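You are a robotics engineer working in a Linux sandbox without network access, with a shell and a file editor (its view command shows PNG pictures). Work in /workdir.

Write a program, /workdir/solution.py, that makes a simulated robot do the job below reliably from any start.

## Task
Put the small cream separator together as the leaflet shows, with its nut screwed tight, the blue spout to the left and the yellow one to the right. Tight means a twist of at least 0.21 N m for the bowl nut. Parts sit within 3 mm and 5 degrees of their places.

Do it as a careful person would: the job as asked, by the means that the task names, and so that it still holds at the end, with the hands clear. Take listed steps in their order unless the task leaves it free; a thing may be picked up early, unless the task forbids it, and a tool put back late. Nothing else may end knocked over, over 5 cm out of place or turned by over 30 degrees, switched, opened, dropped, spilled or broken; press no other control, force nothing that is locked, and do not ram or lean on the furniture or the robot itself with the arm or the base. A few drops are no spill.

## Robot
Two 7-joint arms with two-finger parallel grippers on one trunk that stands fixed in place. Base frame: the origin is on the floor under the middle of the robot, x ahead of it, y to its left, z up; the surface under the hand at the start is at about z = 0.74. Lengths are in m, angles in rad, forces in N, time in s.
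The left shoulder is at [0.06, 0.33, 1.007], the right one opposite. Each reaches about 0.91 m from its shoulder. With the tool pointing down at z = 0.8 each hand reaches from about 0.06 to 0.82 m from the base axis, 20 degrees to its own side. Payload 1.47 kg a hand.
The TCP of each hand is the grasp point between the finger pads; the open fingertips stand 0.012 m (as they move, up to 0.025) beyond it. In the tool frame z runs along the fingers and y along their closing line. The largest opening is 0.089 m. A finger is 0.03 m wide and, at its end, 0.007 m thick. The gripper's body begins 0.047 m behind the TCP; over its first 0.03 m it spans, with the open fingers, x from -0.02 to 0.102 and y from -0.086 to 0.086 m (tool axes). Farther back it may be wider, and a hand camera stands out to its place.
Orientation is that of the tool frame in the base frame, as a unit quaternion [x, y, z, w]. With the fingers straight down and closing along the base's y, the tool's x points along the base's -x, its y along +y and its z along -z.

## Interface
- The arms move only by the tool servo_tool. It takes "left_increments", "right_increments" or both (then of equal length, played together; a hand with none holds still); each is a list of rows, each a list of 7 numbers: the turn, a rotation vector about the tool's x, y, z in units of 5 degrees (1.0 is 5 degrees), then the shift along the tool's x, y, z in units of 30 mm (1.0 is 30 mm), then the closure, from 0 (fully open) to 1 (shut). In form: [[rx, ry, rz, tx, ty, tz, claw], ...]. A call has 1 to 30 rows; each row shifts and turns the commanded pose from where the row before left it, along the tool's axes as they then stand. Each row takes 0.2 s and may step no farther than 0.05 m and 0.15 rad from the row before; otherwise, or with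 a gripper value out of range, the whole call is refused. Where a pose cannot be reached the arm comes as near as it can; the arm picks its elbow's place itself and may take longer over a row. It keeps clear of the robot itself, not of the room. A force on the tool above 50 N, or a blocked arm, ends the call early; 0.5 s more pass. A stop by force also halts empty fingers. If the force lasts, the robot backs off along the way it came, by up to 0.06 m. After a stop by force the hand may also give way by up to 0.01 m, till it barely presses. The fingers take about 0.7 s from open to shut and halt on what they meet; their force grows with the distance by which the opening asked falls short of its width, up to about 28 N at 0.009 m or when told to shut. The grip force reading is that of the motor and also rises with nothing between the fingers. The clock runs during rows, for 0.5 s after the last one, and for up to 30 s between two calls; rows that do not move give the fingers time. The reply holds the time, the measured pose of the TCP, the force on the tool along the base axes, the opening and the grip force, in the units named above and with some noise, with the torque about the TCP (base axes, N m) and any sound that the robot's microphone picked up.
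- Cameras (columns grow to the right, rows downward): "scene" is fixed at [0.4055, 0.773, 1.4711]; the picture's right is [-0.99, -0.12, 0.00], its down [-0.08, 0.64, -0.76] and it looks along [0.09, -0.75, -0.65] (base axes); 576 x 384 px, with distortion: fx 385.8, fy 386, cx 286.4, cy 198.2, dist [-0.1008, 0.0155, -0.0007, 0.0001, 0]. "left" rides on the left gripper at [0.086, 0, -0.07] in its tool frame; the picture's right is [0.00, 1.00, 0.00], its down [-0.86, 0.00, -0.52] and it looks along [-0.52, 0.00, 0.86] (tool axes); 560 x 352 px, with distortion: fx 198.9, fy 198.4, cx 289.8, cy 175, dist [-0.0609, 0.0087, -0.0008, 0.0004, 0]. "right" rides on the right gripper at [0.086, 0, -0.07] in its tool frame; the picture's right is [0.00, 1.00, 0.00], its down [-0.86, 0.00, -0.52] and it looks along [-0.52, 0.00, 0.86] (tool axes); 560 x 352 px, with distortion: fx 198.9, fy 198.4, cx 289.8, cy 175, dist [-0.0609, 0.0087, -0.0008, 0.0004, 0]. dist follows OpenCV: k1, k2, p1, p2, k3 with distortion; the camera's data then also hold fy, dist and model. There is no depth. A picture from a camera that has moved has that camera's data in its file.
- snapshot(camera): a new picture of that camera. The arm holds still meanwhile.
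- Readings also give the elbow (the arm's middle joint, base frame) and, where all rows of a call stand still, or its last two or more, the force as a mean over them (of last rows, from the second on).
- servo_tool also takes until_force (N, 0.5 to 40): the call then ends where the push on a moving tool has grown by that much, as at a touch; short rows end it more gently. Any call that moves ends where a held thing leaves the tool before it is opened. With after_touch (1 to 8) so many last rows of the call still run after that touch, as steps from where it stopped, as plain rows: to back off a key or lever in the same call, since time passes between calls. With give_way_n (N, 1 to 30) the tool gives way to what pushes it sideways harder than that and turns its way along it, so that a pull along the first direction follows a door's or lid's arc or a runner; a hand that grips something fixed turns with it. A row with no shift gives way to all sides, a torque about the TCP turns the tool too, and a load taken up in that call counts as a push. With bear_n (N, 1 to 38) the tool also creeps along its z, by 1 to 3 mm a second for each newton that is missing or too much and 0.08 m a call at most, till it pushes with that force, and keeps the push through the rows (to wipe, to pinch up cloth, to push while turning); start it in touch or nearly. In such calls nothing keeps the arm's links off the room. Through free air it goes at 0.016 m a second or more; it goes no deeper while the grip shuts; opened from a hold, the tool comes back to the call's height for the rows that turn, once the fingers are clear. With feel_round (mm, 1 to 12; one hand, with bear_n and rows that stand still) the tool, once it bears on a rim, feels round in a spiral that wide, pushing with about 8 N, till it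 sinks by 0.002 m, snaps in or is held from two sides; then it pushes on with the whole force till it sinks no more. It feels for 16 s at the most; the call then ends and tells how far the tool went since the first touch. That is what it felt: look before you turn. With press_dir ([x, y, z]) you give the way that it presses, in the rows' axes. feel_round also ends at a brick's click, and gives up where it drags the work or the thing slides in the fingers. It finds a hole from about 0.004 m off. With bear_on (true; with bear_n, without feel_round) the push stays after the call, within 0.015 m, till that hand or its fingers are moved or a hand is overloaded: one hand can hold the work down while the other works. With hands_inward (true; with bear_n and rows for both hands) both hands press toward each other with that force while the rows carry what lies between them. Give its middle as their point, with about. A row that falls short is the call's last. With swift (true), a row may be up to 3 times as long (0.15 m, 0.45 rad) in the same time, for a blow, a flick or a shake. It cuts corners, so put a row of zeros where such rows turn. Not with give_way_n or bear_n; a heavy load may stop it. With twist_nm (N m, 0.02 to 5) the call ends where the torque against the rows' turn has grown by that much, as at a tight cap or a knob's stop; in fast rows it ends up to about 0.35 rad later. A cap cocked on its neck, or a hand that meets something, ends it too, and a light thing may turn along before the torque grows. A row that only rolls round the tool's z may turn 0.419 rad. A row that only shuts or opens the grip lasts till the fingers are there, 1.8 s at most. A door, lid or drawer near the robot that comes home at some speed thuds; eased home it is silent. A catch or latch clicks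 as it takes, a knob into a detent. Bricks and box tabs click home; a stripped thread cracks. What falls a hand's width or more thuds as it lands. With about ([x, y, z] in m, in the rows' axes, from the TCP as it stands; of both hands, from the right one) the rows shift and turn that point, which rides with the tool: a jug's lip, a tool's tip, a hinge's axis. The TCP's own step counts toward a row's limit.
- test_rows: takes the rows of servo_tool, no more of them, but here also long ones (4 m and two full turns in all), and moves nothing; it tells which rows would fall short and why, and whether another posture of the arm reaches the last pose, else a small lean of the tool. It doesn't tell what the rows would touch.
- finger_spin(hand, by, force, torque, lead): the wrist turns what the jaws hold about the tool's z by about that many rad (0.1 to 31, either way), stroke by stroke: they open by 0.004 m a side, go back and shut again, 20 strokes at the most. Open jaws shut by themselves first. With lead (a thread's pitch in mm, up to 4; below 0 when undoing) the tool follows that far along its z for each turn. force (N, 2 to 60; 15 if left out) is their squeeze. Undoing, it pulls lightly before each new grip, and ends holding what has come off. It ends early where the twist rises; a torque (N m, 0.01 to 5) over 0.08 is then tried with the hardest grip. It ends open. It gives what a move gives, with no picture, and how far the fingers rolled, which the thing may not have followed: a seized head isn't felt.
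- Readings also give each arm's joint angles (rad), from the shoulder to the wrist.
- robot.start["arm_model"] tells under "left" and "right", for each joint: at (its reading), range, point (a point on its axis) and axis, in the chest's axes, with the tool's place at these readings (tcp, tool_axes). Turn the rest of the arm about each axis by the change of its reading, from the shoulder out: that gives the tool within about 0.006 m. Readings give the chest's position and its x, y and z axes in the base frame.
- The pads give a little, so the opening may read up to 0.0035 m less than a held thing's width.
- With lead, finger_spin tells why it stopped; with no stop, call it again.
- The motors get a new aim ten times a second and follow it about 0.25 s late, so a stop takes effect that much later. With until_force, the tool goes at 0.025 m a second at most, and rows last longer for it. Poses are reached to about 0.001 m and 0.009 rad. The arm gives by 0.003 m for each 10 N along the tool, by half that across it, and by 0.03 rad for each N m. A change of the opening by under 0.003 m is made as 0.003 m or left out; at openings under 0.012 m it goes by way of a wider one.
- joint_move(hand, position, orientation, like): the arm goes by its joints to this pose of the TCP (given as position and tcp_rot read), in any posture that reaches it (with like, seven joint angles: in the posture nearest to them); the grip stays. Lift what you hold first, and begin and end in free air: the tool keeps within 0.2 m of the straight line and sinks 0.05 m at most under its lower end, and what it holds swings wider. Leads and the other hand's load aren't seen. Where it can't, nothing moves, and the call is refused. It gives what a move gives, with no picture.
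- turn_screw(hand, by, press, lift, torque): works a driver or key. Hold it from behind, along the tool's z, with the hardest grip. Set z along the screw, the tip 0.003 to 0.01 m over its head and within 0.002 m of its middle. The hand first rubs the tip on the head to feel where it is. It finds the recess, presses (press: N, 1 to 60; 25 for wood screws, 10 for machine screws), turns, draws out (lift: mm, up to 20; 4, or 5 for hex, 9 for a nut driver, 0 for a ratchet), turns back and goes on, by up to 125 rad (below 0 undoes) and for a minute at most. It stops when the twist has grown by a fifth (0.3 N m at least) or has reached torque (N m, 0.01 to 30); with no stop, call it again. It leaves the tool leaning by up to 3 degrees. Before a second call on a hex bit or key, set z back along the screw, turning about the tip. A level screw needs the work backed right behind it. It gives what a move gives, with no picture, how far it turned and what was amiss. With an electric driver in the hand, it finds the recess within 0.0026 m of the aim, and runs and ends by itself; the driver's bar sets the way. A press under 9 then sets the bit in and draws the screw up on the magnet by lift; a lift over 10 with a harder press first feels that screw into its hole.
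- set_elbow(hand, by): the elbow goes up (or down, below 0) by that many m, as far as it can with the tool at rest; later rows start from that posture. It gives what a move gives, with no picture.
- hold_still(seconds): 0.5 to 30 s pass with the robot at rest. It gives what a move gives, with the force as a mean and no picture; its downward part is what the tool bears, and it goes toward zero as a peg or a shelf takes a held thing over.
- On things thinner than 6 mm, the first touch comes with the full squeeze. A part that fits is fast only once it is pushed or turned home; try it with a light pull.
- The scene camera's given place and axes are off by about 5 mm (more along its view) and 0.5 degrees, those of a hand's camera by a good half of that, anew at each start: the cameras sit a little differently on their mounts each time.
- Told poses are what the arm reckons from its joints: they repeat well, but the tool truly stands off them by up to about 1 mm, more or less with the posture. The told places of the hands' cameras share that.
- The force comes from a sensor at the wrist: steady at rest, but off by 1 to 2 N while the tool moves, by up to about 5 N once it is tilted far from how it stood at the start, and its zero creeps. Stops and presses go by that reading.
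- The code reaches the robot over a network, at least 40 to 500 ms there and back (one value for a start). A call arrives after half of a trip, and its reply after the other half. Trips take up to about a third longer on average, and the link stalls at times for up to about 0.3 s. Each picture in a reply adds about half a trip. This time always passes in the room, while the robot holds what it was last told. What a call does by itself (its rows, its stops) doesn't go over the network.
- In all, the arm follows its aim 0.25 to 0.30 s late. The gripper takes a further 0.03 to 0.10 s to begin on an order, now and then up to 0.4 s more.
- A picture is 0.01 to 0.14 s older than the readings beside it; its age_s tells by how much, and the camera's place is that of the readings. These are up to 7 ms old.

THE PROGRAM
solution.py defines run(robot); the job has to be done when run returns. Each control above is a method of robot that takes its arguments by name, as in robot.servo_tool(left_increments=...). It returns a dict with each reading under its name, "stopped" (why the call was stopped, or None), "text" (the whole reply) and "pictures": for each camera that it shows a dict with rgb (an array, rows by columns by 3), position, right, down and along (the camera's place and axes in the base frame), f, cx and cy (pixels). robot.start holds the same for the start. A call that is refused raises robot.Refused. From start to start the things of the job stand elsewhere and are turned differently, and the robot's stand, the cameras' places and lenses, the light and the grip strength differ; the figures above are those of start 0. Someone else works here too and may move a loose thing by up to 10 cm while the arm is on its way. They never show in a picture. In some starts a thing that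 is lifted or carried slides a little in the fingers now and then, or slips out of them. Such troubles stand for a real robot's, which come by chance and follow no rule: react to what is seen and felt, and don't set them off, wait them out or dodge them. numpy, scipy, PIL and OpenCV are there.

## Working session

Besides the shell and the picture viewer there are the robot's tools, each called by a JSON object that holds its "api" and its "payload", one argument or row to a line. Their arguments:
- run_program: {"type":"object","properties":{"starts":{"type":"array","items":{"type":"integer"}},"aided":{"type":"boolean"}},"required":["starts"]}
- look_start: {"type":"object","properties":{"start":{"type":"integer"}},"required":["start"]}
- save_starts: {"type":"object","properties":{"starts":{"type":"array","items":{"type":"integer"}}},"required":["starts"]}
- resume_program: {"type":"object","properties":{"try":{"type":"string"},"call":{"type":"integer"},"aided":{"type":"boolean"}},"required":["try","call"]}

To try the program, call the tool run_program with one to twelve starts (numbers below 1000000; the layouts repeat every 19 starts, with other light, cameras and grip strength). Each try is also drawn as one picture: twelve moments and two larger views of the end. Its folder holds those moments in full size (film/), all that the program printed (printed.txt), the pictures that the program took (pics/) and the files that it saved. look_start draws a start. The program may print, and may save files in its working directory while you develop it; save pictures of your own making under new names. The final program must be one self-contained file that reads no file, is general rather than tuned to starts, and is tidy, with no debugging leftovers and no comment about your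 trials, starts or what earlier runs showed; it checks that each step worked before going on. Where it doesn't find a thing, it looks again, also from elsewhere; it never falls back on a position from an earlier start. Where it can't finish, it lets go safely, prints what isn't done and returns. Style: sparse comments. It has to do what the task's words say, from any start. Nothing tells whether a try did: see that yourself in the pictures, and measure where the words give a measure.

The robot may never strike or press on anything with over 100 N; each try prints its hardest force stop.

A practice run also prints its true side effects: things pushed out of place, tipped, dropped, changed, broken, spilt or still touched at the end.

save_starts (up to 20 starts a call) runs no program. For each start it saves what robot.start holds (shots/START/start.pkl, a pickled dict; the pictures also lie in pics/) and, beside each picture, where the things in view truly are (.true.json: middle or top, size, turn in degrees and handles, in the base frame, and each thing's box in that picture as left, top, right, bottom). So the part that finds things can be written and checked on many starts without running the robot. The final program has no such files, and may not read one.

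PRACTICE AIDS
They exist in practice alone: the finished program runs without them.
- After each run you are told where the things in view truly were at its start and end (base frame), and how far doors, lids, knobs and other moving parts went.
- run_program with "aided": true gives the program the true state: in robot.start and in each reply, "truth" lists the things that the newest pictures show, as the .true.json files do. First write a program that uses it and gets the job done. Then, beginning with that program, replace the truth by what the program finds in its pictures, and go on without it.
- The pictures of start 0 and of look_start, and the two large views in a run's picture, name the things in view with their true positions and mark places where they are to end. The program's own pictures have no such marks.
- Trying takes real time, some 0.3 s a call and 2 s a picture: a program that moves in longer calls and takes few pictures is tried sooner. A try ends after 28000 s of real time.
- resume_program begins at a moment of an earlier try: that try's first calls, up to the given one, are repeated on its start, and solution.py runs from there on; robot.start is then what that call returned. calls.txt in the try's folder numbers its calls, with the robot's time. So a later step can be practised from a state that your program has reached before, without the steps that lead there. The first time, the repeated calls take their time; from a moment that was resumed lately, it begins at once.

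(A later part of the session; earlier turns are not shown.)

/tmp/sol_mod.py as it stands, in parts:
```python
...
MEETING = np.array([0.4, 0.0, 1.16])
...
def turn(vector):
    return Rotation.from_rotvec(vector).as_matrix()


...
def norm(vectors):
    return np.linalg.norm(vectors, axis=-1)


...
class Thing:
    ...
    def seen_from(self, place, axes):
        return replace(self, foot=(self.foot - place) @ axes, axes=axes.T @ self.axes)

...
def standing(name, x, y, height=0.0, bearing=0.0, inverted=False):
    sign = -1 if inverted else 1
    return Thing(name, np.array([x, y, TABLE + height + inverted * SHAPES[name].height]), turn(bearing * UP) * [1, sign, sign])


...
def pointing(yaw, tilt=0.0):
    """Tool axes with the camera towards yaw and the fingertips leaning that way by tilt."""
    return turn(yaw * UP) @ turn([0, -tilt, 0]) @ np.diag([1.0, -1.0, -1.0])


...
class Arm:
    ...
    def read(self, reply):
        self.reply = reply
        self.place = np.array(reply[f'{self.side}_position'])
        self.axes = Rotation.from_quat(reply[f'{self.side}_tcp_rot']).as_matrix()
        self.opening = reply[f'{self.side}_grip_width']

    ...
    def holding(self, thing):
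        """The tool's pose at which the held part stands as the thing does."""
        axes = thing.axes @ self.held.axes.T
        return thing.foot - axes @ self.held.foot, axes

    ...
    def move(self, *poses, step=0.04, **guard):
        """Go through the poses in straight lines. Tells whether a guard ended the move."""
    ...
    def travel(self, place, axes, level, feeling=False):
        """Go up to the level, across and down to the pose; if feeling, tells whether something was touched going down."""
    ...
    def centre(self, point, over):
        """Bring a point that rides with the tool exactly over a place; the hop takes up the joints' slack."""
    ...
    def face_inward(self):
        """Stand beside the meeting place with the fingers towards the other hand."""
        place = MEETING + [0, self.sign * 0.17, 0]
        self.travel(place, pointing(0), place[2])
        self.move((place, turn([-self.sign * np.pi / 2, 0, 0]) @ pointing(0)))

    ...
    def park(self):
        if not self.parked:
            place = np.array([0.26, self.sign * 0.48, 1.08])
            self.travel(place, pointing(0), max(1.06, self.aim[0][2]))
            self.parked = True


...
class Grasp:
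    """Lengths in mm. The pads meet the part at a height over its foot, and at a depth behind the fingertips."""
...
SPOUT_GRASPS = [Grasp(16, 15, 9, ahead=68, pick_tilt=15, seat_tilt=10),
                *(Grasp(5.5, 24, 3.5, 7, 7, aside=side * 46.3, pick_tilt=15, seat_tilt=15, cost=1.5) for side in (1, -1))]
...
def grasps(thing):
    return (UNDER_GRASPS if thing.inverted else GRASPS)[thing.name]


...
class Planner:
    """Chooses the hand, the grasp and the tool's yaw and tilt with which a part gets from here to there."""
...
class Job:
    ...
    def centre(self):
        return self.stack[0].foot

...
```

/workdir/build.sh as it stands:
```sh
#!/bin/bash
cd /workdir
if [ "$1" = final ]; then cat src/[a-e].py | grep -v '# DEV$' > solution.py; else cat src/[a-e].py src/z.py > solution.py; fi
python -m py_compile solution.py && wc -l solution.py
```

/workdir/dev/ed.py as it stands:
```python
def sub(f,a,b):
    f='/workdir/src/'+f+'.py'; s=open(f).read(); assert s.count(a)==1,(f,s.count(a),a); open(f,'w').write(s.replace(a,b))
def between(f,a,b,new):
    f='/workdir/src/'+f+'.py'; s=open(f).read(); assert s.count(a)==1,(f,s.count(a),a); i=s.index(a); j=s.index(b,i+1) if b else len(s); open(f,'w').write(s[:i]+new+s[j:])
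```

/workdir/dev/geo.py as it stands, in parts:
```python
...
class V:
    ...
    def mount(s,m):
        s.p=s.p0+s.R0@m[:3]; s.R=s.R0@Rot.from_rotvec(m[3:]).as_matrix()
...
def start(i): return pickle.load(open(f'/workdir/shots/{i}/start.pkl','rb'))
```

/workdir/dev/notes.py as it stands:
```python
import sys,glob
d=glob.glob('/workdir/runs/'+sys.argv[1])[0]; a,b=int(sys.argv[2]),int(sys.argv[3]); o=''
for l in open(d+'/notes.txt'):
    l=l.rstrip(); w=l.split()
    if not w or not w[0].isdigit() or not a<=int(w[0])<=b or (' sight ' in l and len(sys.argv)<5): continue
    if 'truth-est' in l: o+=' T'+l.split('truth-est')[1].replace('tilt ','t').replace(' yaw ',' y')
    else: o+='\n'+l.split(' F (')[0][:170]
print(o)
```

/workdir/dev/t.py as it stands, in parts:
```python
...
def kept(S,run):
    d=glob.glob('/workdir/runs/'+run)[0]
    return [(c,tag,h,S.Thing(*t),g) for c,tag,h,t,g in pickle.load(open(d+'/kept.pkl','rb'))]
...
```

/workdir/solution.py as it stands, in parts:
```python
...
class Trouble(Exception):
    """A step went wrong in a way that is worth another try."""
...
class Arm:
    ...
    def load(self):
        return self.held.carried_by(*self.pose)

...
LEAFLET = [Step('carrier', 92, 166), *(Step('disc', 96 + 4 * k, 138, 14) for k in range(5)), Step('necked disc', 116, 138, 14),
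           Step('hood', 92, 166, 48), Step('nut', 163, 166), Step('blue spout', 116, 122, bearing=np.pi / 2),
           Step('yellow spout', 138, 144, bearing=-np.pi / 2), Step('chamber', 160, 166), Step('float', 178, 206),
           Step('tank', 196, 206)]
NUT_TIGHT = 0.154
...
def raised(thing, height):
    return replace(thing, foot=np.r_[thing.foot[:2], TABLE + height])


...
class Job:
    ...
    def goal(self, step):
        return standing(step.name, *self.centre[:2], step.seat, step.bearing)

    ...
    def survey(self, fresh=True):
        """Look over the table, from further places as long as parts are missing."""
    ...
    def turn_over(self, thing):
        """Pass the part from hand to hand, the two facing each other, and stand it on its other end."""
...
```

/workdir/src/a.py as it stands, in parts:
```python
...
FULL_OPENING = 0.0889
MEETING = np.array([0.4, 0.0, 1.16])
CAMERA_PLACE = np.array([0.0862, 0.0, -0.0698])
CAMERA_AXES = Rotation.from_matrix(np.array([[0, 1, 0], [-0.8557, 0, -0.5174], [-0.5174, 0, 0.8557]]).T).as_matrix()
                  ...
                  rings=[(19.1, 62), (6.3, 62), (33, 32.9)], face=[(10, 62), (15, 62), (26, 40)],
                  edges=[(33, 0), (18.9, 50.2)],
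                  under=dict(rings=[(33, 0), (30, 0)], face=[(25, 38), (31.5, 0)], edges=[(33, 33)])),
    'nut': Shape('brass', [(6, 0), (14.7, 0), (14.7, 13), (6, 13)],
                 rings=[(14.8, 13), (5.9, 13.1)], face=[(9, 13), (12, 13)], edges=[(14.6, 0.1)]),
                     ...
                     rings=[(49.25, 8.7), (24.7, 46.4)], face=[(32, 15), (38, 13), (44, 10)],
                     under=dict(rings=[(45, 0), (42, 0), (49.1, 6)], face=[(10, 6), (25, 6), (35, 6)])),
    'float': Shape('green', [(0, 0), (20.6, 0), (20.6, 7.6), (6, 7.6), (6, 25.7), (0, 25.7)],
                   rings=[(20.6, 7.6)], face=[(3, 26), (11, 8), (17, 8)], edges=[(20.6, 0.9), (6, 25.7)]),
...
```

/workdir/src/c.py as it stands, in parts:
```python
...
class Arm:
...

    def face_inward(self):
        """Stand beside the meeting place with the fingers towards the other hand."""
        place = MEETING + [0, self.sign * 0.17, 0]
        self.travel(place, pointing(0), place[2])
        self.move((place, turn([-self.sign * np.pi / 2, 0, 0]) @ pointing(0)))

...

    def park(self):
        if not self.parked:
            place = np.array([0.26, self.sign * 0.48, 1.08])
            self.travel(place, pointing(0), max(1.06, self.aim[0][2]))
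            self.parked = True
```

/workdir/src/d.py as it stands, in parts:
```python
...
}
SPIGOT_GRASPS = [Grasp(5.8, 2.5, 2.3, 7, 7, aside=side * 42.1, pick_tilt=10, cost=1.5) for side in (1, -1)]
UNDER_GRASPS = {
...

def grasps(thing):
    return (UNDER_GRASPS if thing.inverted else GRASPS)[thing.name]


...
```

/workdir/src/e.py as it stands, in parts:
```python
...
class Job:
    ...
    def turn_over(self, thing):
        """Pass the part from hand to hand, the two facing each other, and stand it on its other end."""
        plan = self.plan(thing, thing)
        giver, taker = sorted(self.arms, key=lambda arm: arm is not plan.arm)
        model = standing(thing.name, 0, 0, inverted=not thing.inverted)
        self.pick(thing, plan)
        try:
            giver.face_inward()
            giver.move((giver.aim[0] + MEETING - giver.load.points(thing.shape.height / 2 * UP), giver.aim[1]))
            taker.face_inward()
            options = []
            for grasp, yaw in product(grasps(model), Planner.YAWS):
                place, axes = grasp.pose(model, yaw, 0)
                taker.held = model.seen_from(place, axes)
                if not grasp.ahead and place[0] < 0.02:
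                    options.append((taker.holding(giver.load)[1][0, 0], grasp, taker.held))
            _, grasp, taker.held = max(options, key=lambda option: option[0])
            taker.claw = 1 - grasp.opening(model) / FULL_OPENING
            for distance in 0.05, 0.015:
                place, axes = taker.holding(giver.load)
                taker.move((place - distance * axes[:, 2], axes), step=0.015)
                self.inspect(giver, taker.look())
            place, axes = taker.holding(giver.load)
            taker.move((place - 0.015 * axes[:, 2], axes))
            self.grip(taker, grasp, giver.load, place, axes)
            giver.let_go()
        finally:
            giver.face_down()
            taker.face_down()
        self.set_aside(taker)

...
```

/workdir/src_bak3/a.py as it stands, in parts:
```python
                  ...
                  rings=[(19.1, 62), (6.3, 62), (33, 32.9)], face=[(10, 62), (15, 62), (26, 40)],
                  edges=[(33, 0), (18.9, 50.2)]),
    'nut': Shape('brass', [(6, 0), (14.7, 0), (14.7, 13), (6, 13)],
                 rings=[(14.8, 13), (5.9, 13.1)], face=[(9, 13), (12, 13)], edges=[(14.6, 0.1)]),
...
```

```bash
cd /workdir; python - <<'E'
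import sys; sys.path.insert(0,'dev')
from ed import *
sub('a',"MEETING = np.array([0.4, 0.0, 1.16])\n","")
between('c',"    def face_inward(self):","    def park(self):",'''    def face_inward(self, meeting):
        """Stand beside the meeting place with the fingers towards the other hand."""
        beside = meeting + [0, self.sign * 0.17, 0]
        self.travel(beside, pointing(0), beside[2])
        self.move((beside, turn([-self.sign * np.pi / 2, 0, 0]) @ pointing(0)))

    def face_down(self, meeting):
        (place, axes), beside = self.aim, meeting + [0, self.sign * 0.17, 0]
        if axes[2, 2] > -0.9 and norm(place - beside) < 0.25:
            self.move((place - 0.04 * axes[:, 2], axes), (beside, axes), (beside, pointing(0)))

''')
sub('e',"""        model = standing(thing.name, 0, 0, inverted=not thing.inverted)
""","""        model = standing(thing.name, 0, 0, inverted=not thing.inverted)
        meeting = np.array([np.clip(self.centre[0] - 0.03, 0.42, 0.56), 0, self.level + 0.11])
""")
sub('e',"giver.face_inward()","giver.face_inward(meeting)")
sub('e',"giver.aim[0] + MEETING -","giver.aim[0] + meeting -")
sub('e',"taker.face_inward()","taker.face_inward(meeting)")
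sub('e',"giver.face_down()","giver.face_down(meeting)")
sub('e',"taker.face_down()","taker.face_down(meeting)")
E
./build.sh
```

```text
1398 solution.py
```

{"api": "run_program", "payload": {
  "starts": [60],
  "aided": true
}}

```text
start 60: the program ran to its end; ended at 967 s after 414 calls; force stops 0; side effects: none; picture: runs/025_start60/film.png
truly, at the start (base frame, m): disc carrier middle [0.487, 0.06, 0.763], turned -105.0 degrees; cone disc middle [0.673, 0.369, 0.776], turned -87.0 degrees; cone disc middle [0.677, 0.284, 0.776], turned -87.0 degrees; cone disc middle [0.681, 0.199, 0.776], turned -87.0 degrees; cone disc middle [0.758, 0.373, 0.776], turned -87.0 degrees; cone disc middle [0.762, 0.288, 0.776], turned -87.0 degrees; necked disc middle [0.766, 0.203, 0.783], turned -87.0 degrees; bowl hood middle [0.506, 0.365, 0.771], turned 109.0 degrees; milk spout middle [0.77, -0.053, 0.754], turned 24.0 degrees; cream spout middle [0.563, -0.15, 0.754], turned -149.0 degrees; float chamber middle [0.564, -0.357, 0.763], turned -43.0 degrees; milk float middle [0.58, 0.114, 0.753], turned -14.0 degrees; milk tank middle [0.745, -0.341, 0.772], turned -146.0 degrees; bowl nut middle [0.567, 0.251, 0.746], turned 97.0 degrees
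truly, at the end (base frame, m): milk spout middle [0.63, 0.025, 0.87], turned 91.0 degrees; cream spout middle [0.631, -0.026, 0.892], turned -90.0 degrees; float chamber middle [0.631, 0.0, 0.923], turned -13.0 degrees; milk float middle [0.631, -0.001, 0.931], turned 14.0 degrees; milk tank middle [0.632, 0.0, 0.968], turned -142.0 degrees
truly, parts that move: small separator crank turns from 0 (shut) to 360 (open) degrees: 0 at the start, 0 to 0 on the way, 0 at the end
troubles []
```

```bash
cd /workdir; ls dev; grep -E "calibrated" runs/021_start60/notes.txt; python dev/notes.py 021_start60 300 360; tail -30 runs/020_start48/solution.py
```

```text
after.py
afterstats.py
bundle.py
conftest.py
drift.py
e1.py
e2.py
e3.py
e4.py
e5.py
e6.py
e7.py
e8.py
ed.py
fl.py
fliptest.py
flrel.py
geo.py
handshape.py
inhand.py
lib.py
lib2.py
m1.py
m2.py
m3.py
m4.py
mount_left.npy
mount_right.npy
notes.py
plantest.py
pt2.py
sep.json
showlog.py
slips.py
sp.py
stocktest.py
t.py
tubetest.py
xy_left.pkl
xy_right.pkl
22 calibrated left [0.6300 -0.0002 0.7400] [0.2 0.3 11.2 -0.8 -4.9 2.7] (0.215 0.450 0.400 0.498 0.522 0.495)
42 calibrated right [0.6294 -0.0002 0.7400] [-2.1 3.0 -1.8 -1.8 4.7 -1.3] (0.460 0.491 0.531 0.475 0.405 0.412)

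302 seat blue spout 0 offset [0.1 -0.3 0.0] touched True gap [0.7 0.1 0.3]
309 after blue spout [0.5 0.6 0.1] lean 0.078 turn 0 0.648
309 bearing 90.5
309 PLAN yellow spout right cost 0.455 tilt 0.000 yaw 30.8 aside 0.000 [0.6 -0.0 0.9] clock 734.4
313 confirm yellow spout ([0.5843 -0.1370 0.7400] [-0.5 -0.4 0.0] -149.2 0.667)
315 down [-0.5 -0.1 -1.4]
316 closed 0.016 0.016 d [-0.5 0.0 -1.2]
319 STOPPED stopped in row 4 (right hand): the held thing left the tool; the commanded pose is now the measured one
319 TROUBLE the yellow spout slipped out of the fingers (None stopped in row 4 (right hand): the held thing left the tool; the commanded pose is now the measured one)
342 after blue spout [0.2 0.6 -0.3] lean 0.472 turn 0 0.628
342 bearing 90.3
342 STOCK 4 of 4 ()
342 PLAN yellow spout right cost 3.1 tilt 0.000 yaw 60.0 aside -0.046 [0.6 -0.0 0.9] clock 806.6
346 confirm yellow spout ([0.6650 -0.1311 0.7400] [3.9 -0.7 0.0] 59.9 0.340)
348 down [0.2 -0.2 7.7]
349 TROUBLE the fingers met something over the yellow spout (None None)

    def let_go(self):
        grasp, self.grasp = self.grasp, None
        self.set_opening(self.opening + grasp.release)

    def park(self):
        if not self.parked:
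            place = np.array([0.33, self.sign * 0.46, 1.08])
            self.travel(place, pointing(0), max(1.06, self.aim[0][2]))
            self.parked = True


def run(robot):
    side = 'left' if robot.start['left_position'][2] < 1.0 else 'right'
    arm = Arm(robot, side)
    print('j7', arm.reply[side + '_joint angles'][6], arm.place)
    for stroke in range(3):
        arm.set_opening(0.045)
        arm.move((arm.aim[0], turn(0.9 * UP) @ arm.aim[1]))
        r = robot.hold_still(seconds=0.5); t0 = r[side + '_ft_torque'][2]
        arm.set_opening(0)
        out = [f'w {arm.opening} gf {arm.reply[side + "_gripper_force"]} t0 {t0} |']
        for k in range(12):
            arm.move((arm.aim[0], turn(-0.075 * UP) @ arm.aim[1]))
            out.append(f'{arm.reply[side + "_ft_torque"][2] - t0:.2f}/{arm.opening * 1e3:.1f}')
        print(' '.join(out))
    arm.set_opening(0.045)
    arm.rise(0.04)
    v = arm.look()
    cv2.imwrite('nut.png', cv2.resize(v.image[..., ::-1], None, fx=2, fy=2))
```

```bash
cd /workdir; cat > dev/mkresume.py <<'E'
"""python dev/mkresume.py RUN NDONE : dev solution.py that goes on from a moment of RUN with NDONE steps done"""
import sys,glob,subprocess,pickle,numpy as np
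run,n=sys.argv[1],int(sys.argv[2]); d=glob.glob('/workdir/runs/'+run)[0]
st=pickle.load(open(d+'/log.pkl','rb'))[0]
M={};C=[];P=[]
for l in open(d+'/notes.txt'):
    if ' calibrated ' in l:
        M[l.split()[2]]=(np.array(l.split('[')[2].split(']')[0].split(),float)*1e-3).tolist()
        C.append(np.array(l.split('[')[1].split(']')[0].split(),float))
    if ' sight ' in l and 'disc' in l and '0.7675' in l and float(l.split()[-1])>0.3:
        p=[float(x) for x in l.split('[')[1].split()[:2]]
        if all(np.hypot(p[0]-q[0],p[1]-q[1])>0.02 for q in P): P.append(p)
c=np.mean(C,0)
subprocess.run('/workdir/build.sh')
extra=sys.argv[3] if len(sys.argv)>3 else ''
open('/workdir/solution.py','a').write(f'''
def _setup(self):
    self.stack=[standing('separator',{c[0]},{c[1]})]
    for step in LEAFLET[:{n}]: self.stack.append(raised(self.goal(step),NUT_TIGHT) if step.name=='nut' else self.goal(step))
    for arm in self.arms: arm.mount[:]={M!r}[arm.side]
    self.pegs=[np.array(p) for p in {P!r}]
    self.handled=True
    for arm in self.arms: arm.parked=abs(arm.place[1])>0.44 and arm.place[2]>1.05 and arm.place[0]<0.35
    self.survey()
    {extra}
Job.find_separator=_setup; Job.calibrate=lambda self: None
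_survey=Job.survey
Job.survey=lambda self,fresh=True: _survey(self) if fresh else None
_run=run
def run(robot):
    robot.start.setdefault('arm_model',{ {k:dict(point=np.array(v['point']).tolist()) for k,v in st['arm_model'].items() if k in('left','right')} !r})
    robot.start.setdefault('chest position',{list(map(float,st['chest position']))!r})
    _run(robot)
''')
E
python dev/mkresume.py 021_start60 10; tail -22 solution.py | cut -c1-220
```

```text
1398 solution.py
        open('notes.txt','w').write('\n'.join(NOTES)+'\n')
        pickle.dump(KEPT,open('kept.pkl','wb'))
        pickle.dump((dict(robot.start),LOG),open('log.pkl','wb'))
        print('troubles',[n[:90] for n in NOTES if 'TROUBLE' in n][:6])

def _setup(self):
    self.stack=[standing('separator',0.6296999999999999,-0.0002)]
    for step in LEAFLET[:10]: self.stack.append(raised(self.goal(step),NUT_TIGHT) if step.name=='nut' else self.goal(step))
    for arm in self.arms: arm.mount[:]={'left': [0.0002, 0.0003, 0.0112, -0.0008, -0.004900000000000001, 0.0027], 'right': [-0.0021000000000000003, 0.003, -0.0018000000000000002, -0.0018000000000000002, 0.0047, -0.001300
    self.pegs=[np.array(p) for p in [[0.6807, 0.1993], [0.6767, 0.2842], [0.7616, 0.2882], [0.6726, 0.3691], [0.7656, 0.2034], [0.7575, 0.3731]]]
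    self.handled=True
    for arm in self.arms: arm.parked=abs(arm.place[1])>0.44 and arm.place[2]>1.05 and arm.place[0]<0.35
    self.survey()
    
Job.find_separator=_setup; Job.calibrate=lambda self: None
_survey=Job.survey
Job.survey=lambda self,fresh=True: _survey(self) if fresh else None
_run=run
def run(robot):
    robot.start.setdefault('arm_model',{'left': {'point': [[0.06, 0.33, 0.0], [0.06, 0.33, 0.0], [0.0101, 0.3955, 0.2812], [0.0503, 0.365, 0.2954], [0.3111, 0.1712, 0.4288], [0.3111, 0.1712, 0.4288], [0.3712, 0.1248, 0.3
    robot.start.setdefault('chest position',[-0.0002, -0.0001, 1.007])
    _run(robot)
```

{"api": "resume_program", "payload": {
  "try": "021_start60",
  "call": 319,
  "aided": true
}}

```text
start 60: the program ran to its end; ended at 1090 s after 159 calls; force stops 0; side effects: none; picture: runs/026_start60/film.png
truly, at the start (base frame, m): disc carrier middle [0.487, 0.06, 0.763], turned -105.0 degrees; cone disc middle [0.673, 0.369, 0.776], turned -87.0 degrees; cone disc middle [0.677, 0.284, 0.776], turned -87.0 degrees; cone disc middle [0.681, 0.199, 0.776], turned -87.0 degrees; cone disc middle [0.758, 0.373, 0.776], turned -87.0 degrees; cone disc middle [0.762, 0.288, 0.776], turned -87.0 degrees; necked disc middle [0.766, 0.203, 0.783], turned -87.0 degrees; bowl hood middle [0.506, 0.365, 0.771], turned 109.0 degrees; milk spout middle [0.77, -0.053, 0.754], turned 24.0 degrees; cream spout middle [0.563, -0.15, 0.754], turned -149.0 degrees; float chamber middle [0.564, -0.357, 0.763], turned -43.0 degrees; milk float middle [0.58, 0.114, 0.753], turned -14.0 degrees; milk tank middle [0.745, -0.341, 0.772], turned -146.0 degrees; bowl nut middle [0.567, 0.251, 0.746], turned 97.0 degrees
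truly, at the end (base frame, m): milk spout middle [0.63, 0.026, 0.87], turned 91.0 degrees; cream spout middle [0.631, -0.025, 0.892], turned -90.0 degrees; float chamber middle [0.631, 0.001, 0.923], turned -13.0 degrees; milk float middle [0.63, -0.001, 0.931], turned 13.0 degrees; milk tank middle [0.631, 0.001, 0.968], turned -146.0 degrees
truly, parts that move: small separator crank turns from 0 (shut) to 360 (open) degrees: 0 at the start, 0 to 0 on the way, 0 at the end
troubles ['31 TROUBLE the yellow spout slipped out of the fingers (None stopped in row 6 (right hand)']
```

```bash
cd /workdir; python dev/notes.py 026_start60 0 125; cat runs/026_start60/printed.txt | head
```

```text
23 after blue spout [-0.0 0.7 -0.5] lean 0.427 turn 0 0.640
23 bearing 90.5 T [0.5 -0.4 0.3] t0 y91.0
26 confirm yellow spout ([0.7 -0.1 0.8] [-0.7 0.1 0.0] 59.7 0.630) T [1.1 0.5 0.0] t180 y60.0
28 down [-0.2 0.5 -0.6]
29 closed 0.006 0.006 d [-0.3 0.5 -0.5]
31 STOPPED stopped in row 6 (right hand): the held thing left the tool; the commanded pose is now the measured one
31 TROUBLE the yellow spout slipped out of the fingers (None stopped in row 6 (right hand): the held thing left the tool; the commanded pose is now the measured one)
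53 after blue spout [-0.1 0.5 -0.6] lean 0.161 turn 0 0.636
53 bearing 90.5 T [0.6 -0.3 0.6] t0 y91.0
53 STOCK 4 of 4 ()
53 PLAN yellow spout right cost 1.0 tilt 0.000 yaw 278.6 aside 0.000 [0.6 -0.0 0.9] clock 864.8
56 confirm yellow spout ([0.6334 -0.2899 0.7400] [-0.5 -0.0 0.0] 98.6 0.661) T [0.5 0.2 0.0] t0 y99.0
58 down [0.3 -0.2 0.1]
59 closed 0.016 0.016 d [0.3 -0.2 0.1]
64 inspect [67.8 0.3 30.9] change [-0.1 0.3 -0.1] rot [0.1 0.1 -0.0] 0.647 T [-0.2 0.7 0.1] t0 y-90.0
67 seat yellow spout 0 offset [-0.1 -0.2 0.0] touched True gap [0.7 0.5 0.1] T [-0.1 -0.2 -0.2] t0 y-90.0
74 after yellow spout [-0.0 0.4 0.0] lean 0.036 turn 0 0.679
74 bearing -89.5 T [0.1 -0.2 -0.0] t0 y-90.0
74 PLAN chamber right cost 0.576 tilt 10.0 yaw 0.000 aside 0.000 [0.6 -0.0 0.9] clock 906.7
78 confirm chamber ([0.5627 -0.3571 0.7400] [-0.4 1.3 0.0] 0.000 0.582) T [1.3 0.1 0.0] t0 y-43.0
80 down [-0.6 0.4 -1.1]
81 closed 0.052 0.052 d [-0.6 0.5 -0.7]
86 inspect [-4.6 0.3 46.9] change [0.5 0.3 1.0] rot [0.4 2.5 0.0] 0.542 T [0.9 0.8 0.5] t0 y-13.0
89 seat chamber 0 offset [0.0 0.0 0.0] touched True gap [-0.2 0.1 0.5] T [0.5 0.8 0.5] t1 y-13.0
96 after chamber [0.2 1.0 -0.2] lean 2.3 turn 0 0.663 T [1.0 1.1 0.2] t0 y-13.0
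96 PLAN float left cost 3.5 tilt 30.0 yaw -90.0 aside 0.000 [0.4697 -0.0302 0.7400] clock 855.9
103 confirm float ([0.5798 0.1144 0.7400] [0.2 -0.2 0.0] 0.000 0.565) T [0.2 -0.4 0.1] t0 y-14.0
105 down [1.0 -0.9 1.5]
106 closed 0.013 0.013 d [0.9 -0.9 0.4]
112 PLAN float right cost 1.6 tilt 0.000 yaw 40.0 aside 0.000 [0.6 -0.0 0.9] clock 958.3
119 confirm float ([0.4702 -0.0314 0.7400] [-0.3 -0.5 0.0] 30.0 0.492) T [-0.2 0.4 0.1] t0 y16.0
121 down [-0.6 -0.4 -0.2]
122 closed 0.013 0.013 d [-0.6 -0.4 0.1]
troubles ['31 TROUBLE the yellow spout slipped out of the fingers (None stopped in row 6 (right hand)']
```

View /workdir/runs/026_start60/film.png

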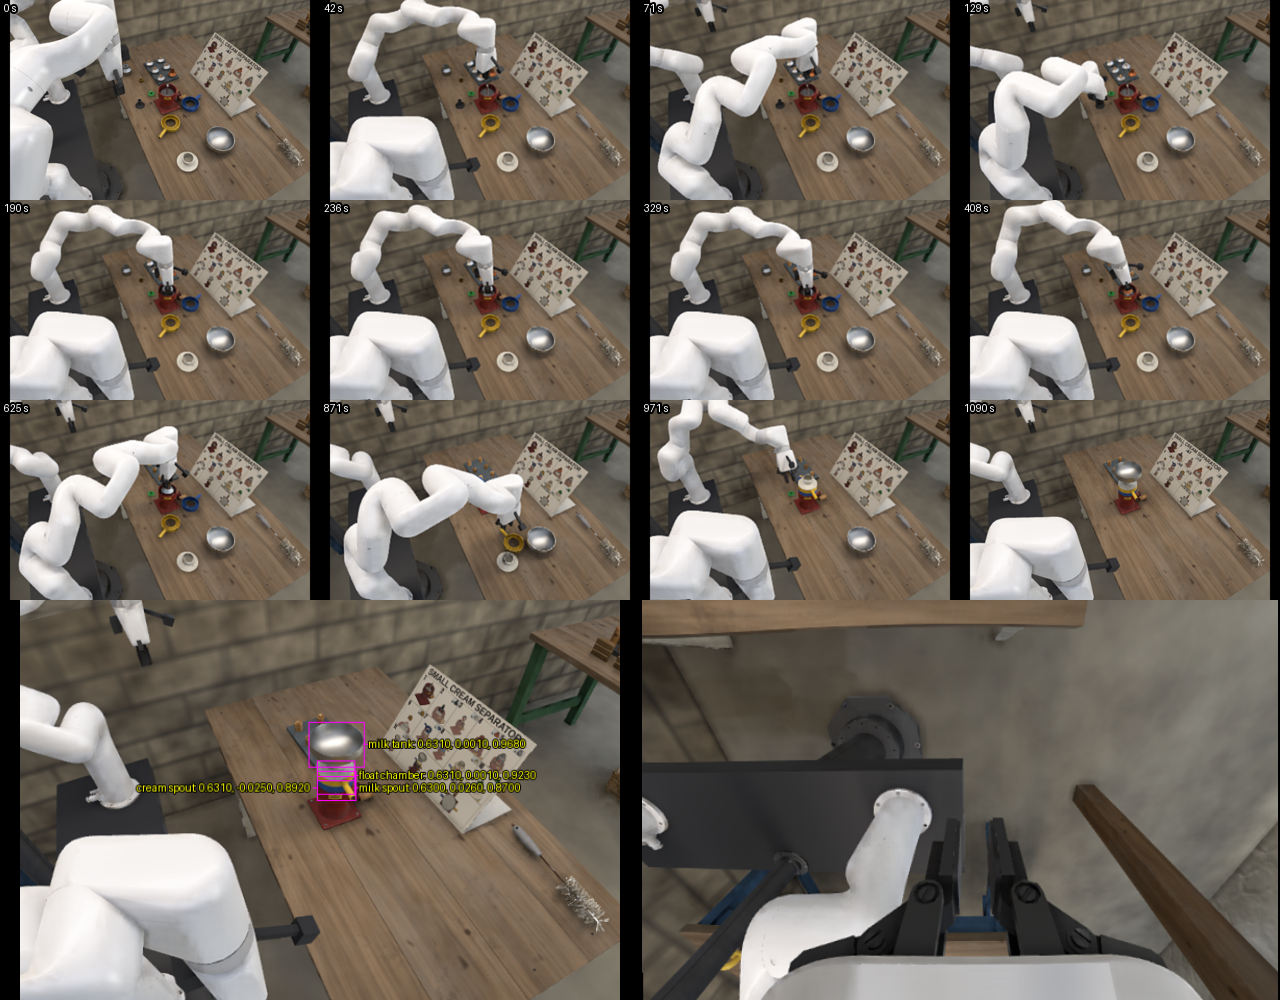

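```bash
cd /workdir; cat dev/slips.py; for f in $(grep -l "slipped out" runs/01[6-9]*/notes.txt runs/02[16]*/notes.txt); do echo "== $f"; grep -E "TROUBLE|STOCK" $f | cut -c1-130 | sed 's/(None.*//; s/(stopped.*//' | head -8; done
```

```text
import sys,glob,pickle,numpy as np
np.set_printoptions(precision=3,suppress=True)
sys.path.insert(0,'/workdir/dev')
for pat in sys.argv[1:]:
  for d in sorted(glob.glob('/workdir/runs/'+pat)):
    N=open(d+'/notes.txt').read().split('\n')
    ev=[int(l.split()[0]) for l in N if 'TROUBLE the part slipped' in l]
    if not ev: continue
    st,L=pickle.load(open(d+'/log.pkl','rb')); K=pickle.load(open(d+'/kept.pkl','rb'))
    for c in ev:
        k=[k for k in K if k[0]<=c and k[1]=='held'][-1]; h=k[2]; r0=L[k[0]-1][2]; r=L[c-1][2]
        p0,p=np.array(r0[h+'_position']),np.array(r[h+'_position'])
        nxt=[l for l in N if 'STOCK' in l and int(l.split()[0])>c][:1]
        print(d[-11:],c,k[3][0],'aside',k[4]['aside'],'pick#',K.index(k),'dt %.1f'%(r['clock']-r0['clock']),'from',p0,'moved',p-p0,'thud' if 'thud' in r['text'] else '',nxt)
== runs/016_start0/notes.txt
51 TROUBLE the fingers missed the carrier 
75 TROUBLE the part slipped out of the fingers 
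434 TROUBLE the part slipped out of the fingers 
== runs/017_start10/notes.txt
50 TROUBLE the part slipped out of the fingers 
67 STOCK 14 of 14 ()
299 TROUBLE the part slipped out of the fingers 
316 STOCK 4 of 4 ((cream spout (0.578 -0.088 0.754) 180))
321 TROUBLE the yellow spout has been moved 
336 STOCK 4 of 4 ((cream spout (0.578 -0.088 0.754) 180))
341 TROUBLE the yellow spout has been moved 
356 STOCK 4 of 4 ((cream spout (0.578 -0.088 0.754) 180))
== runs/017_start13/notes.txt
210 TROUBLE the part slipped out of the fingers 
228 STOCK 6 of 6 ()
313 TROUBLE the part slipped out of the fingers 
331 STOCK 3 of 3 ()
== runs/017_start15/notes.txt
298 TROUBLE the part slipped out of the fingers 
315 STOCK 3 of 3 ()
362 TROUBLE the part slipped out of the fingers 
380 STOCK 1 of 1 ()
== runs/017_start5/notes.txt
191 TROUBLE the hood has been moved 
206 STOCK 7 of 7 ()
276 TROUBLE the part slipped out of the fingers 
293 STOCK 5 of 5 ()
== runs/018_start14/notes.txt
373 TROUBLE reseat float
379 TROUBLE the fingers met something over the float 
402 STOCK 2 of 2 ((float chamber (0.480 0.103 0.926) 7) (milk float (0.481 0.100 0.934) 7))
402 TROUBLE reseat float
433 TROUBLE the float does not go home 
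452 STOCK 2 of 2 ((float chamber (0.481 0.102 0.926) 5))
487 TROUBLE the float does not go home 
506 STOCK 2 of 2 ((float chamber (0.481 0.102 0.926) 6))
== runs/018_start16/notes.txt
48 TROUBLE the carrier has been moved 
63 STOCK 14 of 14 ()
73 TROUBLE the carrier slipped out of the fingers 
88 STOCK 14 of 14 ()
238 TROUBLE the necked disc slipped out of the fingers 
253 STOCK 8 of 8 ()
== runs/018_start18/notes.txt
326 TROUBLE the chamber has been moved 
341 STOCK 3 of 3 ()
436 TROUBLE the tank does not go home 
455 STOCK 1 of 1 ((float chamber (0.529 -0.003 0.926) 9) (milk float (0.531 0.000 0.934) 9))
494 TROUBLE the tank does not go home 
513 STOCK 1 of 1 ((float chamber (0.529 -0.003 0.926) 8) (milk float (0.530 0.000 0.934) 8))
545 TROUBLE the tank does not go home 
564 STOCK 1 of 1 ((float chamber (0.529 -0.003 0.926) 8) (milk float (0.530 0.000 0.934) 8))
== runs/018_start19/notes.txt
306 TROUBLE the yellow spout slipped out of the fingers 
321 STOCK 4 of 4 ()
330 TROUBLE the yellow spout slipped out of the fingers 
345 STOCK 4 of 4 ()
== runs/019_start38/notes.txt
373 TROUBLE the tank slipped out of the fingers 
388 STOCK 1 of 1 ()
== runs/019_start39/notes.txt
368 TROUBLE the chamber slipped out of the fingers 
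391 STOCK 3 of 3 ()
== runs/021_start56/notes.txt
241 TROUBLE the nut slipped out of the fingers 
256 STOCK 6 of 6 ()
385 TROUBLE the float slipped out of the fingers 
406 STOCK 2 of 2 ()
== runs/021_start58/notes.txt
304 TROUBLE the yellow spout slipped out of the fingers 
325 STOCK 4 of 4 ()
== runs/021_start60/notes.txt
319 TROUBLE the yellow spout slipped out of the fingers 
342 STOCK 4 of 4 ()
349 TROUBLE the fingers met something over the yellow spout 
372 STOCK 4 of 4 ()
376 TROUBLE the yellow spout has been moved 
399 STOCK 4 of 4 ()
403 TROUBLE the yellow spout has been moved 
426 STOCK 4 of 4 ()
== runs/026_start60/notes.txt
31 TROUBLE the yellow spout slipped out of the fingers 
53 STOCK 4 of 4 ()
```

```bash
cd /workdir; cat > dev/slips.py <<'E'
import sys,glob,pickle,numpy as np
np.set_printoptions(precision=3,suppress=True,linewidth=200)
for pat in sys.argv[1:]:
  for d in sorted(glob.glob('/workdir/runs/'+pat)):
    try: N=open(d+'/notes.txt').read().split('\n')
    except OSError: continue
    ev=[int(l.split()[0]) for l in N if 'TROUBLE' in l and 'slipped' in l]
    if not ev: continue
    st,L=pickle.load(open(d+'/log.pkl','rb')); K=pickle.load(open(d+'/kept.pkl','rb'))
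    for c in ev:
        k=[k for k in K if k[0]<=c and k[1]=='held'][-1]; h=k[2]; r0=L[k[0]-1][2]; r=L[c-1][2]
        p0,p=np.array(r0[h+'_position']),np.array(r[h+'_position'])
        print(d[-11:],c,k[3][0],'aside %.3f'%k[4]['aside'],'dt %.1f'%(r['clock']-r0['clock']),'from',p0,'moved',p-p0,'rows',[len(L[i][1].get(h+'_increments',[])) for i in range(k[0],c)],str(r['stopped'])[11:17],'w',[round(L[i][2].get(h+'_grip_width',0)*1e3,1) for i in range(k[0]-1,c)],'gf',r0[h+'_gripper_force'])
E
timeout 500 python dev/slips.py '01[6-9]*' '02*'
```

```text
/016_start0 75 carrier aside 0.000 dt 3.9 from [ 0.363 -0.09   0.789] moved [0.    0.    0.052] rows [0, 0, 8] row 6  w [20.1, 20.1, 0.0, 0.0] gf 28.1
/016_start0 434 tank aside -0.062 dt 8.0 from [ 0.651 -0.37   0.812] moved [-0.054  0.157  0.217] rows [0, 0, 8, 4, 12] row 5  w [6.5, 6.5, 0.0, 6.5, 6.5, 0.0] gf 27.6
017_start10 50 carrier aside 0.000 dt 3.9 from [0.396 0.065 0.788] moved [ 0.001 -0.001  0.186] rows [8, 4] row 4  w [20.0, 20.0, 0.0] gf 23.3
017_start10 299 yellow spout aside 0.000 dt 4.1 from [ 0.425 -0.081  0.77 ] moved [-0.     0.     0.188] rows [8, 4] row 4  w [16.1, 16.1, 0.0] gf 22.9
017_start13 210 nut aside 0.000 dt 3.6 from [0.511 0.246 0.768] moved [-0.001  0.     0.138] rows [8, 4] row 3  w [29.5, 29.5, 0.0] gf 27.5
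017_start13 313 chamber aside 0.000 dt 2.2 from [ 0.532 -0.231  0.785] moved [-0.001 -0.001  0.07 ] rows [8] row 8  w [51.7, 2.9] gf 27.9
017_start15 298 chamber aside 0.000 dt 4.9 from [ 0.531 -0.425  0.787] moved [0.022 0.087 0.187] rows [8, 4, 12] row 3  w [52.0, 51.6, 51.6, 0.0] gf 20.2
017_start15 362 tank aside -0.062 dt 2.4 from [ 0.656 -0.552  0.813] moved [ 0.    -0.001  0.075] rows [8] row 8  w [4.0, 0.0] gf 18.4
/017_start5 276 blue spout aside 0.046 dt 4.5 from [ 0.703 -0.137  0.785] moved [-0.007  0.008  0.186] rows [8, 4, 29] row 2  w [5.1, 5.1, 5.1, 0.0] gf 26.8
018_start14 517 float aside 0.000 dt 5.8 from [ 0.501 -0.08   0.783] moved [-0.02   0.181  0.225] rows [8, 5, 7] row 7  w [12.8, 12.8, 12.8, 0.0] gf 26.4
018_start16 73 carrier aside 0.000 dt 1.5 from [0.423 0.219 0.789] moved [ 0.   -0.    0.04] rows [8] row 5  w [20.0, 0.0] gf 27.6
018_start16 238 necked disc aside 0.000 dt 4.6 from [0.657 0.306 0.811] moved [-0.083 -0.135  0.16 ] rows [5, 4, 8] row 5  w [26.8, 26.8, 26.8, 0.0] gf 27.4
018_start18 571 tank aside -0.062 dt 2.2 from [0.359 0.073 0.812] moved [0.    0.    0.075] rows [8] row 8  w [4.4, 0.0] gf 26.1
018_start19 306 yellow spout aside 0.000 dt 1.7 from [ 0.477 -0.221  0.77 ] moved [0.    0.    0.047] rows [8] row 6  w [16.1, 0.0] gf 27.9
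018_start19 330 yellow spout aside 0.000 dt 1.9 from [ 0.471 -0.221  0.771] moved [0.    0.    0.057] rows [8] row 7  w [16.1, 0.0] gf 28.0
019_start38 373 tank aside -0.062 dt 4.4 from [ 0.652 -0.369  0.812] moved [0.    0.    0.226] rows [8, 5] row 5  w [6.5, 6.5, 0.0] gf 21.2
019_start39 368 chamber aside 0.000 dt 5.3 from [ 0.403 -0.476  0.787] moved [0.022 0.129 0.187] rows [8, 4, 15] row 4  w [51.9, 51.9, 51.9, 0.0] gf 22.8
021_start56 241 nut aside 0.000 dt 1.9 from [0.411 0.215 0.768] moved [-0.     0.     0.062] rows [8] row 7  w [29.3, 0.0] gf 28.0
021_start56 385 float aside 0.000 dt 5.1 from [ 0.414 -0.028  0.779] moved [-0.026  0.052  0.166] rows [8, 4, 7] row 4  w [12.7, 12.7, 12.7, 0.0] gf 27.6
021_start58 304 yellow spout aside 0.000 dt 3.5 from [ 0.362 -0.134  0.771] moved [-0.    -0.001  0.174] rows [8, 4] row 4  w [16.0, 16.0, 0.0] gf 27.5
021_start60 319 yellow spout aside 0.000 dt 5.7 from [ 0.525 -0.172  0.77 ] moved [0.041 0.041 0.187] rows [8, 4, 10] row 4  w [15.7, 15.7, 15.7, 0.0] gf 27.5
/024_start2 72 yellow spout aside 0.042 dt 8.1 from [0.399 0.034 1.117] moved [0.001 0.136 0.043] rows [0, 0, 18] row 11 w [5.7, 5.2, 5.2, 0.0] gf 27.3
026_start60 31 yellow spout aside -0.042 dt 5.0 from [ 0.668 -0.172  0.788] moved [ 0.001 -0.001  0.279] rows [8, 6] row 6  w [5.9, 5.9, 0.0] gf 27.5
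```

```bash
cd /workdir; python - <<'E'
import sys; sys.path.insert(0,'dev')
from ed import *
sub('a',""",
                  edges=[(33, 0), (18.9, 50.2)],
                  under=dict(rings=[(33, 0), (30, 0)], face=[(25, 38), (31.5, 0)], edges=[(33, 33)])),""",""",
                  edges=[(33, 0), (18.9, 50.2)]),""")
sub('a',""",
                     under=dict(rings=[(45, 0), (42, 0), (49.1, 6)], face=[(10, 6), (25, 6), (35, 6)])),""","),")
between('d',"SPIGOT_GRASPS = [","def grasps(thing)",'''UNDER_SPOUT_GRASPS = [SPOUT_GRASPS[0], *(Grasp(27.2, 24, 3, 8, 7, aside=side * 35.4, pick_tilt=0, cost=1.5) for side in (1, -1))]
UNDER_GRASPS = {'blue spout': UNDER_SPOUT_GRASPS, 'yellow spout': UNDER_SPOUT_GRASPS, 'tank': [Grasp(58, 4.5, 4.5, pick_tilt=15)]}


''')
between('e',"            options = []\n            for grasp, yaw in product(grasps(model)","            _, grasp, taker.held = max(",'''            options = []
            for grasp, yaw in product(grasps(model), Planner.YAWS):
                pose = grasp.pose(model, yaw, 0)
                taker.held = model.seen_from(*pose)
                place, axes = taker.holding(giver.load)
                if not grasp.ahead and pose[0][0] < 0.02 and norm(np.cross(place - giver.place, axes[:, 2])) > 0.045:
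                    options.append((axes[0, 0], grasp, taker.held))
''')
E
python dev/mkresume.py 021_start60 10
```

```text
1391 solution.py
```

{"api": "resume_program", "payload": {
  "try": "021_start60",
  "call": 319,
  "aided": true
}}

```text
start 60: the program ran to its end; ended at 774 s after 9 calls; force stops 0; side effects: none; picture: runs/027_start60/film.png
truly, at the start (base frame, m): disc carrier middle [0.487, 0.06, 0.763], turned -105.0 degrees; cone disc middle [0.673, 0.369, 0.776], turned -87.0 degrees; cone disc middle [0.677, 0.284, 0.776], turned -87.0 degrees; cone disc middle [0.681, 0.199, 0.776], turned -87.0 degrees; cone disc middle [0.758, 0.373, 0.776], turned -87.0 degrees; cone disc middle [0.762, 0.288, 0.776], turned -87.0 degrees; necked disc middle [0.766, 0.203, 0.783], turned -87.0 degrees; bowl hood middle [0.506, 0.365, 0.771], turned 109.0 degrees; milk spout middle [0.77, -0.053, 0.754], turned 24.0 degrees; cream spout middle [0.563, -0.15, 0.754], turned -149.0 degrees; float chamber middle [0.564, -0.357, 0.763], turned -43.0 degrees; milk float middle [0.58, 0.114, 0.753], turned -14.0 degrees; milk tank middle [0.745, -0.341, 0.772], turned -146.0 degrees; bowl nut middle [0.567, 0.251, 0.746], turned 97.0 degrees
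truly, at the end (base frame, m): bowl hood middle [0.63, 0.0, 0.863], turned 78.0 degrees; milk spout middle [0.63, 0.026, 0.87], turned 91.0 degrees; cream spout middle [0.774, -0.081, 0.754], turned 14.0 degrees; float chamber middle [0.564, -0.357, 0.763], turned -43.0 degrees; milk float middle [0.58, 0.114, 0.753], turned -14.0 degrees; milk tank middle [0.745, -0.341, 0.772], turned -146.0 degrees; bowl nut middle [0.63, 0.0, 0.9], turned 82.0 degrees
truly, parts that move: small separator crank turns from 0 (shut) to 360 (open) degrees: 0 at the start, 0 to 0 on the way, 0 at the end
Stopped because the right arm did not get there: stopped in row 2 (right hand): the held thing left the tool; the commanded pose is now the measured one. Not done: yellow spout, chamber, float, tank.
troubles []
```

```bash
cd /workdir; cat > dev/fliptest.py <<'E'

LEAFLET[:] = LEAFLET[9:] + LEAFLET[:9]
TEST = ['blue spout', 'yellow spout', 'tank']
_fit = Job.fit_part
def fit_part(self, step):
    if step.name == 'carrier': raise LookupError('test over')
    thing = next((t for t in self.loose if t.name == step.name), None)
    if step.name in TEST and thing:
        TEST.remove(step.name)
        self.inspect = lambda arm, view: None
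        try: self.turn_over(thing)
        finally: del self.inspect
        raise Trouble('flipped')
    _fit(self, step)
Job.fit_part = fit_part
E
./build.sh; cat dev/fliptest.py >> solution.py
```

```text
1391 solution.py
```

{"api": "run_program", "payload": {
  "starts": [1,3,4],
  "aided": true
}}

```text
start 1: the program ran to its end; ended at 1111 s after 453 calls; force stops 0; side effects: none; picture: runs/028_start1/film.png
truly, at the start (base frame, m): disc carrier middle [0.371, 0.095, 0.763], turned 4.0 degrees; cone disc middle [0.406, 0.373, 0.776], turned -79.0 degrees; cone disc middle [0.421, 0.29, 0.776], turned -79.0 degrees; cone disc middle [0.437, 0.206, 0.776], turned -79.0 degrees; cone disc middle [0.489, 0.389, 0.776], turned -79.0 degrees; cone disc middle [0.505, 0.305, 0.776], turned -79.0 degrees; necked disc middle [0.521, 0.222, 0.783], turned -79.0 degrees; bowl hood middle [0.645, 0.117, 0.771], turned 180.0 degrees; milk spout middle [0.612, -0.118, 0.754], turned 154.0 degrees; cream spout middle [0.38, -0.172, 0.754], turned 116.0 degrees; float chamber middle [0.402, -0.477, 0.763], turned 114.0 degrees; milk float middle [0.317, 0.222, 0.753], turned -145.0 degrees; milk tank middle [0.567, -0.294, 0.772], turned 8.0 degrees; bowl nut middle [0.295, 0.071, 0.746], turned 148.0 degrees; drying board middle [0.463, 0.298, 0.764], turned -79.0 degrees; small separator crank middle [0.565, 0.0, 0.771], turned to 0.0 degrees (shut 0.0, open 360.0)
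truly, at the end (base frame, m): disc carrier middle [0.371, 0.095, 0.763], turned 4.0 degrees; cone disc middle [0.406, 0.373, 0.776], turned -79.0 degrees; cone disc middle [0.421, 0.29, 0.776], turned -79.0 degrees; cone disc middle [0.437, 0.206, 0.776], turned -79.0 degrees; cone disc middle [0.489, 0.389, 0.776], turned -79.0 degrees; cone disc middle [0.505, 0.305, 0.776], turned -79.0 degrees; necked disc middle [0.521, 0.222, 0.783], turned -79.0 degrees; bowl hood middle [0.645, 0.117, 0.771], turned 180.0 degrees; milk spout middle [0.48, 0.025, 0.87], turned 90.0 degrees; cream spout middle [0.48, -0.026, 0.892], turned -90.0 degrees; float chamber middle [0.48, 0.001, 0.923], turned 154.0 degrees; milk float middle [0.478, 0.001, 0.931], turned -144.0 degrees; milk tank middle [0.48, 0.001, 0.968], turned 28.0 degrees; bowl nut middle [0.295, 0.071, 0.746], turned 148.0 degrees; drying board middle [0.463, 0.298, 0.764], turned -79.0 degrees
truly, parts that move: small separator crank turns from 0 (shut) to 360 (open) degrees: 0 at the start, 0 to 0 on the way, 0 at the end
Stopped because test over. Not done: carrier, disc, disc, disc, disc, disc, necked disc, hood, nut.
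troubles ['73 TROUBLE flipped (None None)', '97 TROUBLE the fingers missed the blue spout (None None)', '121 TROUBLE the blue spout slipped out of the fingers (stopped in row 8 (left hand): the h', '222 TROUBLE flipped (None None)', '378 TROUBLE flipped (None None)']

start 3: the program ran to its end; ended at 784 s after 369 calls; force stops 0; side effects: none; picture: runs/028_start3/film.png
truly, at the start (base frame, m): disc carrier middle [0.487, 0.06, 0.763], turned -105.0 degrees; cone disc middle [0.673, 0.369, 0.776], turned -87.0 degrees; cone disc middle [0.677, 0.284, 0.776], turned -87.0 degrees; cone disc middle [0.681, 0.199, 0.776], turned -87.0 degrees; cone disc middle [0.758, 0.373, 0.776], turned -87.0 degrees; cone disc middle [0.762, 0.288, 0.776], turned -87.0 degrees; necked disc middle [0.766, 0.203, 0.783], turned -87.0 degrees; bowl hood middle [0.506, 0.365, 0.771], turned 109.0 degrees; milk spout middle [0.77, -0.053, 0.754], turned 24.0 degrees; cream spout middle [0.563, -0.15, 0.754], turned -149.0 degrees; float chamber middle [0.564, -0.357, 0.763], turned -43.0 degrees; milk float middle [0.58, 0.114, 0.753], turned -14.0 degrees; milk tank middle [0.745, -0.341, 0.772], turned -146.0 degrees; bowl nut middle [0.567, 0.251, 0.746], turned 97.0 degrees
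truly, at the end (base frame, m): disc carrier middle [0.487, 0.06, 0.763], turned -105.0 degrees; cone disc middle [0.673, 0.369, 0.776], turned -87.0 degrees; cone disc middle [0.677, 0.284, 0.776], turned -87.0 degrees; cone disc middle [0.758, 0.373, 0.776], turned -87.0 degrees; cone disc middle [0.762, 0.288, 0.776], turned -87.0 degrees; necked disc middle [0.766, 0.203, 0.783], turned -87.0 degrees; bowl hood middle [0.506, 0.365, 0.771], turned 109.0 degrees; milk spout middle [0.63, 0.026, 0.87], turned 90.0 degrees; cream spout middle [0.63, -0.026, 0.892], turned -90.0 degrees; float chamber middle [0.629, 0.0, 0.923], turned -8.0 degrees; milk tank middle [0.63, 0.0, 0.968], turned -90.0 degrees; bowl nut middle [0.567, 0.251, 0.746], turned 97.0 degrees
truly, parts that move: small separator crank turns from 0 (shut) to 360 (open) degrees: 0 at the start, -1.6 to 0 on the way, -1.6 at the end
Stopped because test over. Not done: carrier, disc, disc, disc, disc, disc, necked disc, hood, nut.
troubles ['51 TROUBLE the blue spout slipped out of the fingers (None stopped in row 5 (right hand): ', '119 TROUBLE the fingers missed the yellow spout (None None)', '295 TROUBLE flipped (None None)']

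start 4: the program ran to its end; ended at 851 s after 399 calls; force stops 0; side effects: none; picture: runs/028_start4/film.png
truly, at the start (base frame, m): disc carrier middle [0.706, 0.096, 0.763], turned -13.0 degrees; cone disc middle [0.548, 0.351, 0.776], turned -75.0 degrees; cone disc middle [0.57, 0.269, 0.776], turned -75.0 degrees; cone disc middle [0.591, 0.187, 0.776], turned -75.0 degrees; cone disc middle [0.63, 0.373, 0.776], turned -75.0 degrees; cone disc middle [0.652, 0.291, 0.776], turned -75.0 degrees; necked disc middle [0.673, 0.208, 0.783], turned -75.0 degrees; bowl hood middle [0.438, 0.256, 0.771], turned -159.0 degrees; milk spout middle [0.657, -0.163, 0.754], turned 32.0 degrees; cream spout middle [0.494, -0.153, 0.754], turned 88.0 degrees; float chamber middle [0.375, -0.273, 0.763], turned -93.0 degrees; milk float middle [0.384, 0.02, 0.753], turned 166.0 degrees; milk tank middle [0.53, -0.34, 0.772], turned -9.0 degrees; bowl nut middle [0.353, 0.086, 0.746], turned 3.0 degrees; small separator crank middle [0.615, 0.0, 0.771], turned to 0.0 degrees (shut 0.0, open 360.0)
truly, at the end (base frame, m): disc carrier middle [0.706, 0.096, 0.763], turned -13.0 degrees; cone disc middle [0.548, 0.351, 0.776], turned -75.0 degrees; cone disc middle [0.57, 0.269, 0.776], turned -75.0 degrees; cone disc middle [0.591, 0.187, 0.776], turned -75.0 degrees; cone disc middle [0.63, 0.373, 0.776], turned -75.0 degrees; cone disc middle [0.652, 0.291, 0.776], turned -75.0 degrees; necked disc middle [0.673, 0.208, 0.783], turned -75.0 degrees; bowl hood middle [0.438, 0.256, 0.771], turned -159.0 degrees; milk spout middle [0.53, 0.025, 0.87], turned 90.0 degrees; cream spout middle [0.53, -0.026, 0.892], turned -90.0 degrees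; float chamber middle [0.53, 0.0, 0.923], turned -83.0 degrees; milk tank middle [0.53, 0.001, 0.968], turned 51.0 degrees; bowl nut middle [0.353, 0.086, 0.746], turned 3.0 degrees
truly, parts that move: small separator crank turns from 0 (shut) to 360 (open) degrees: 0 at the start, 0 to 0 on the way, 0 at the end
Stopped because test over. Not done: carrier, disc, disc, disc, disc, disc, necked disc, hood, nut.
troubles ['72 TROUBLE flipped (None None)', '172 TROUBLE flipped (None None)', '326 TROUBLE flipped (None None)']
```

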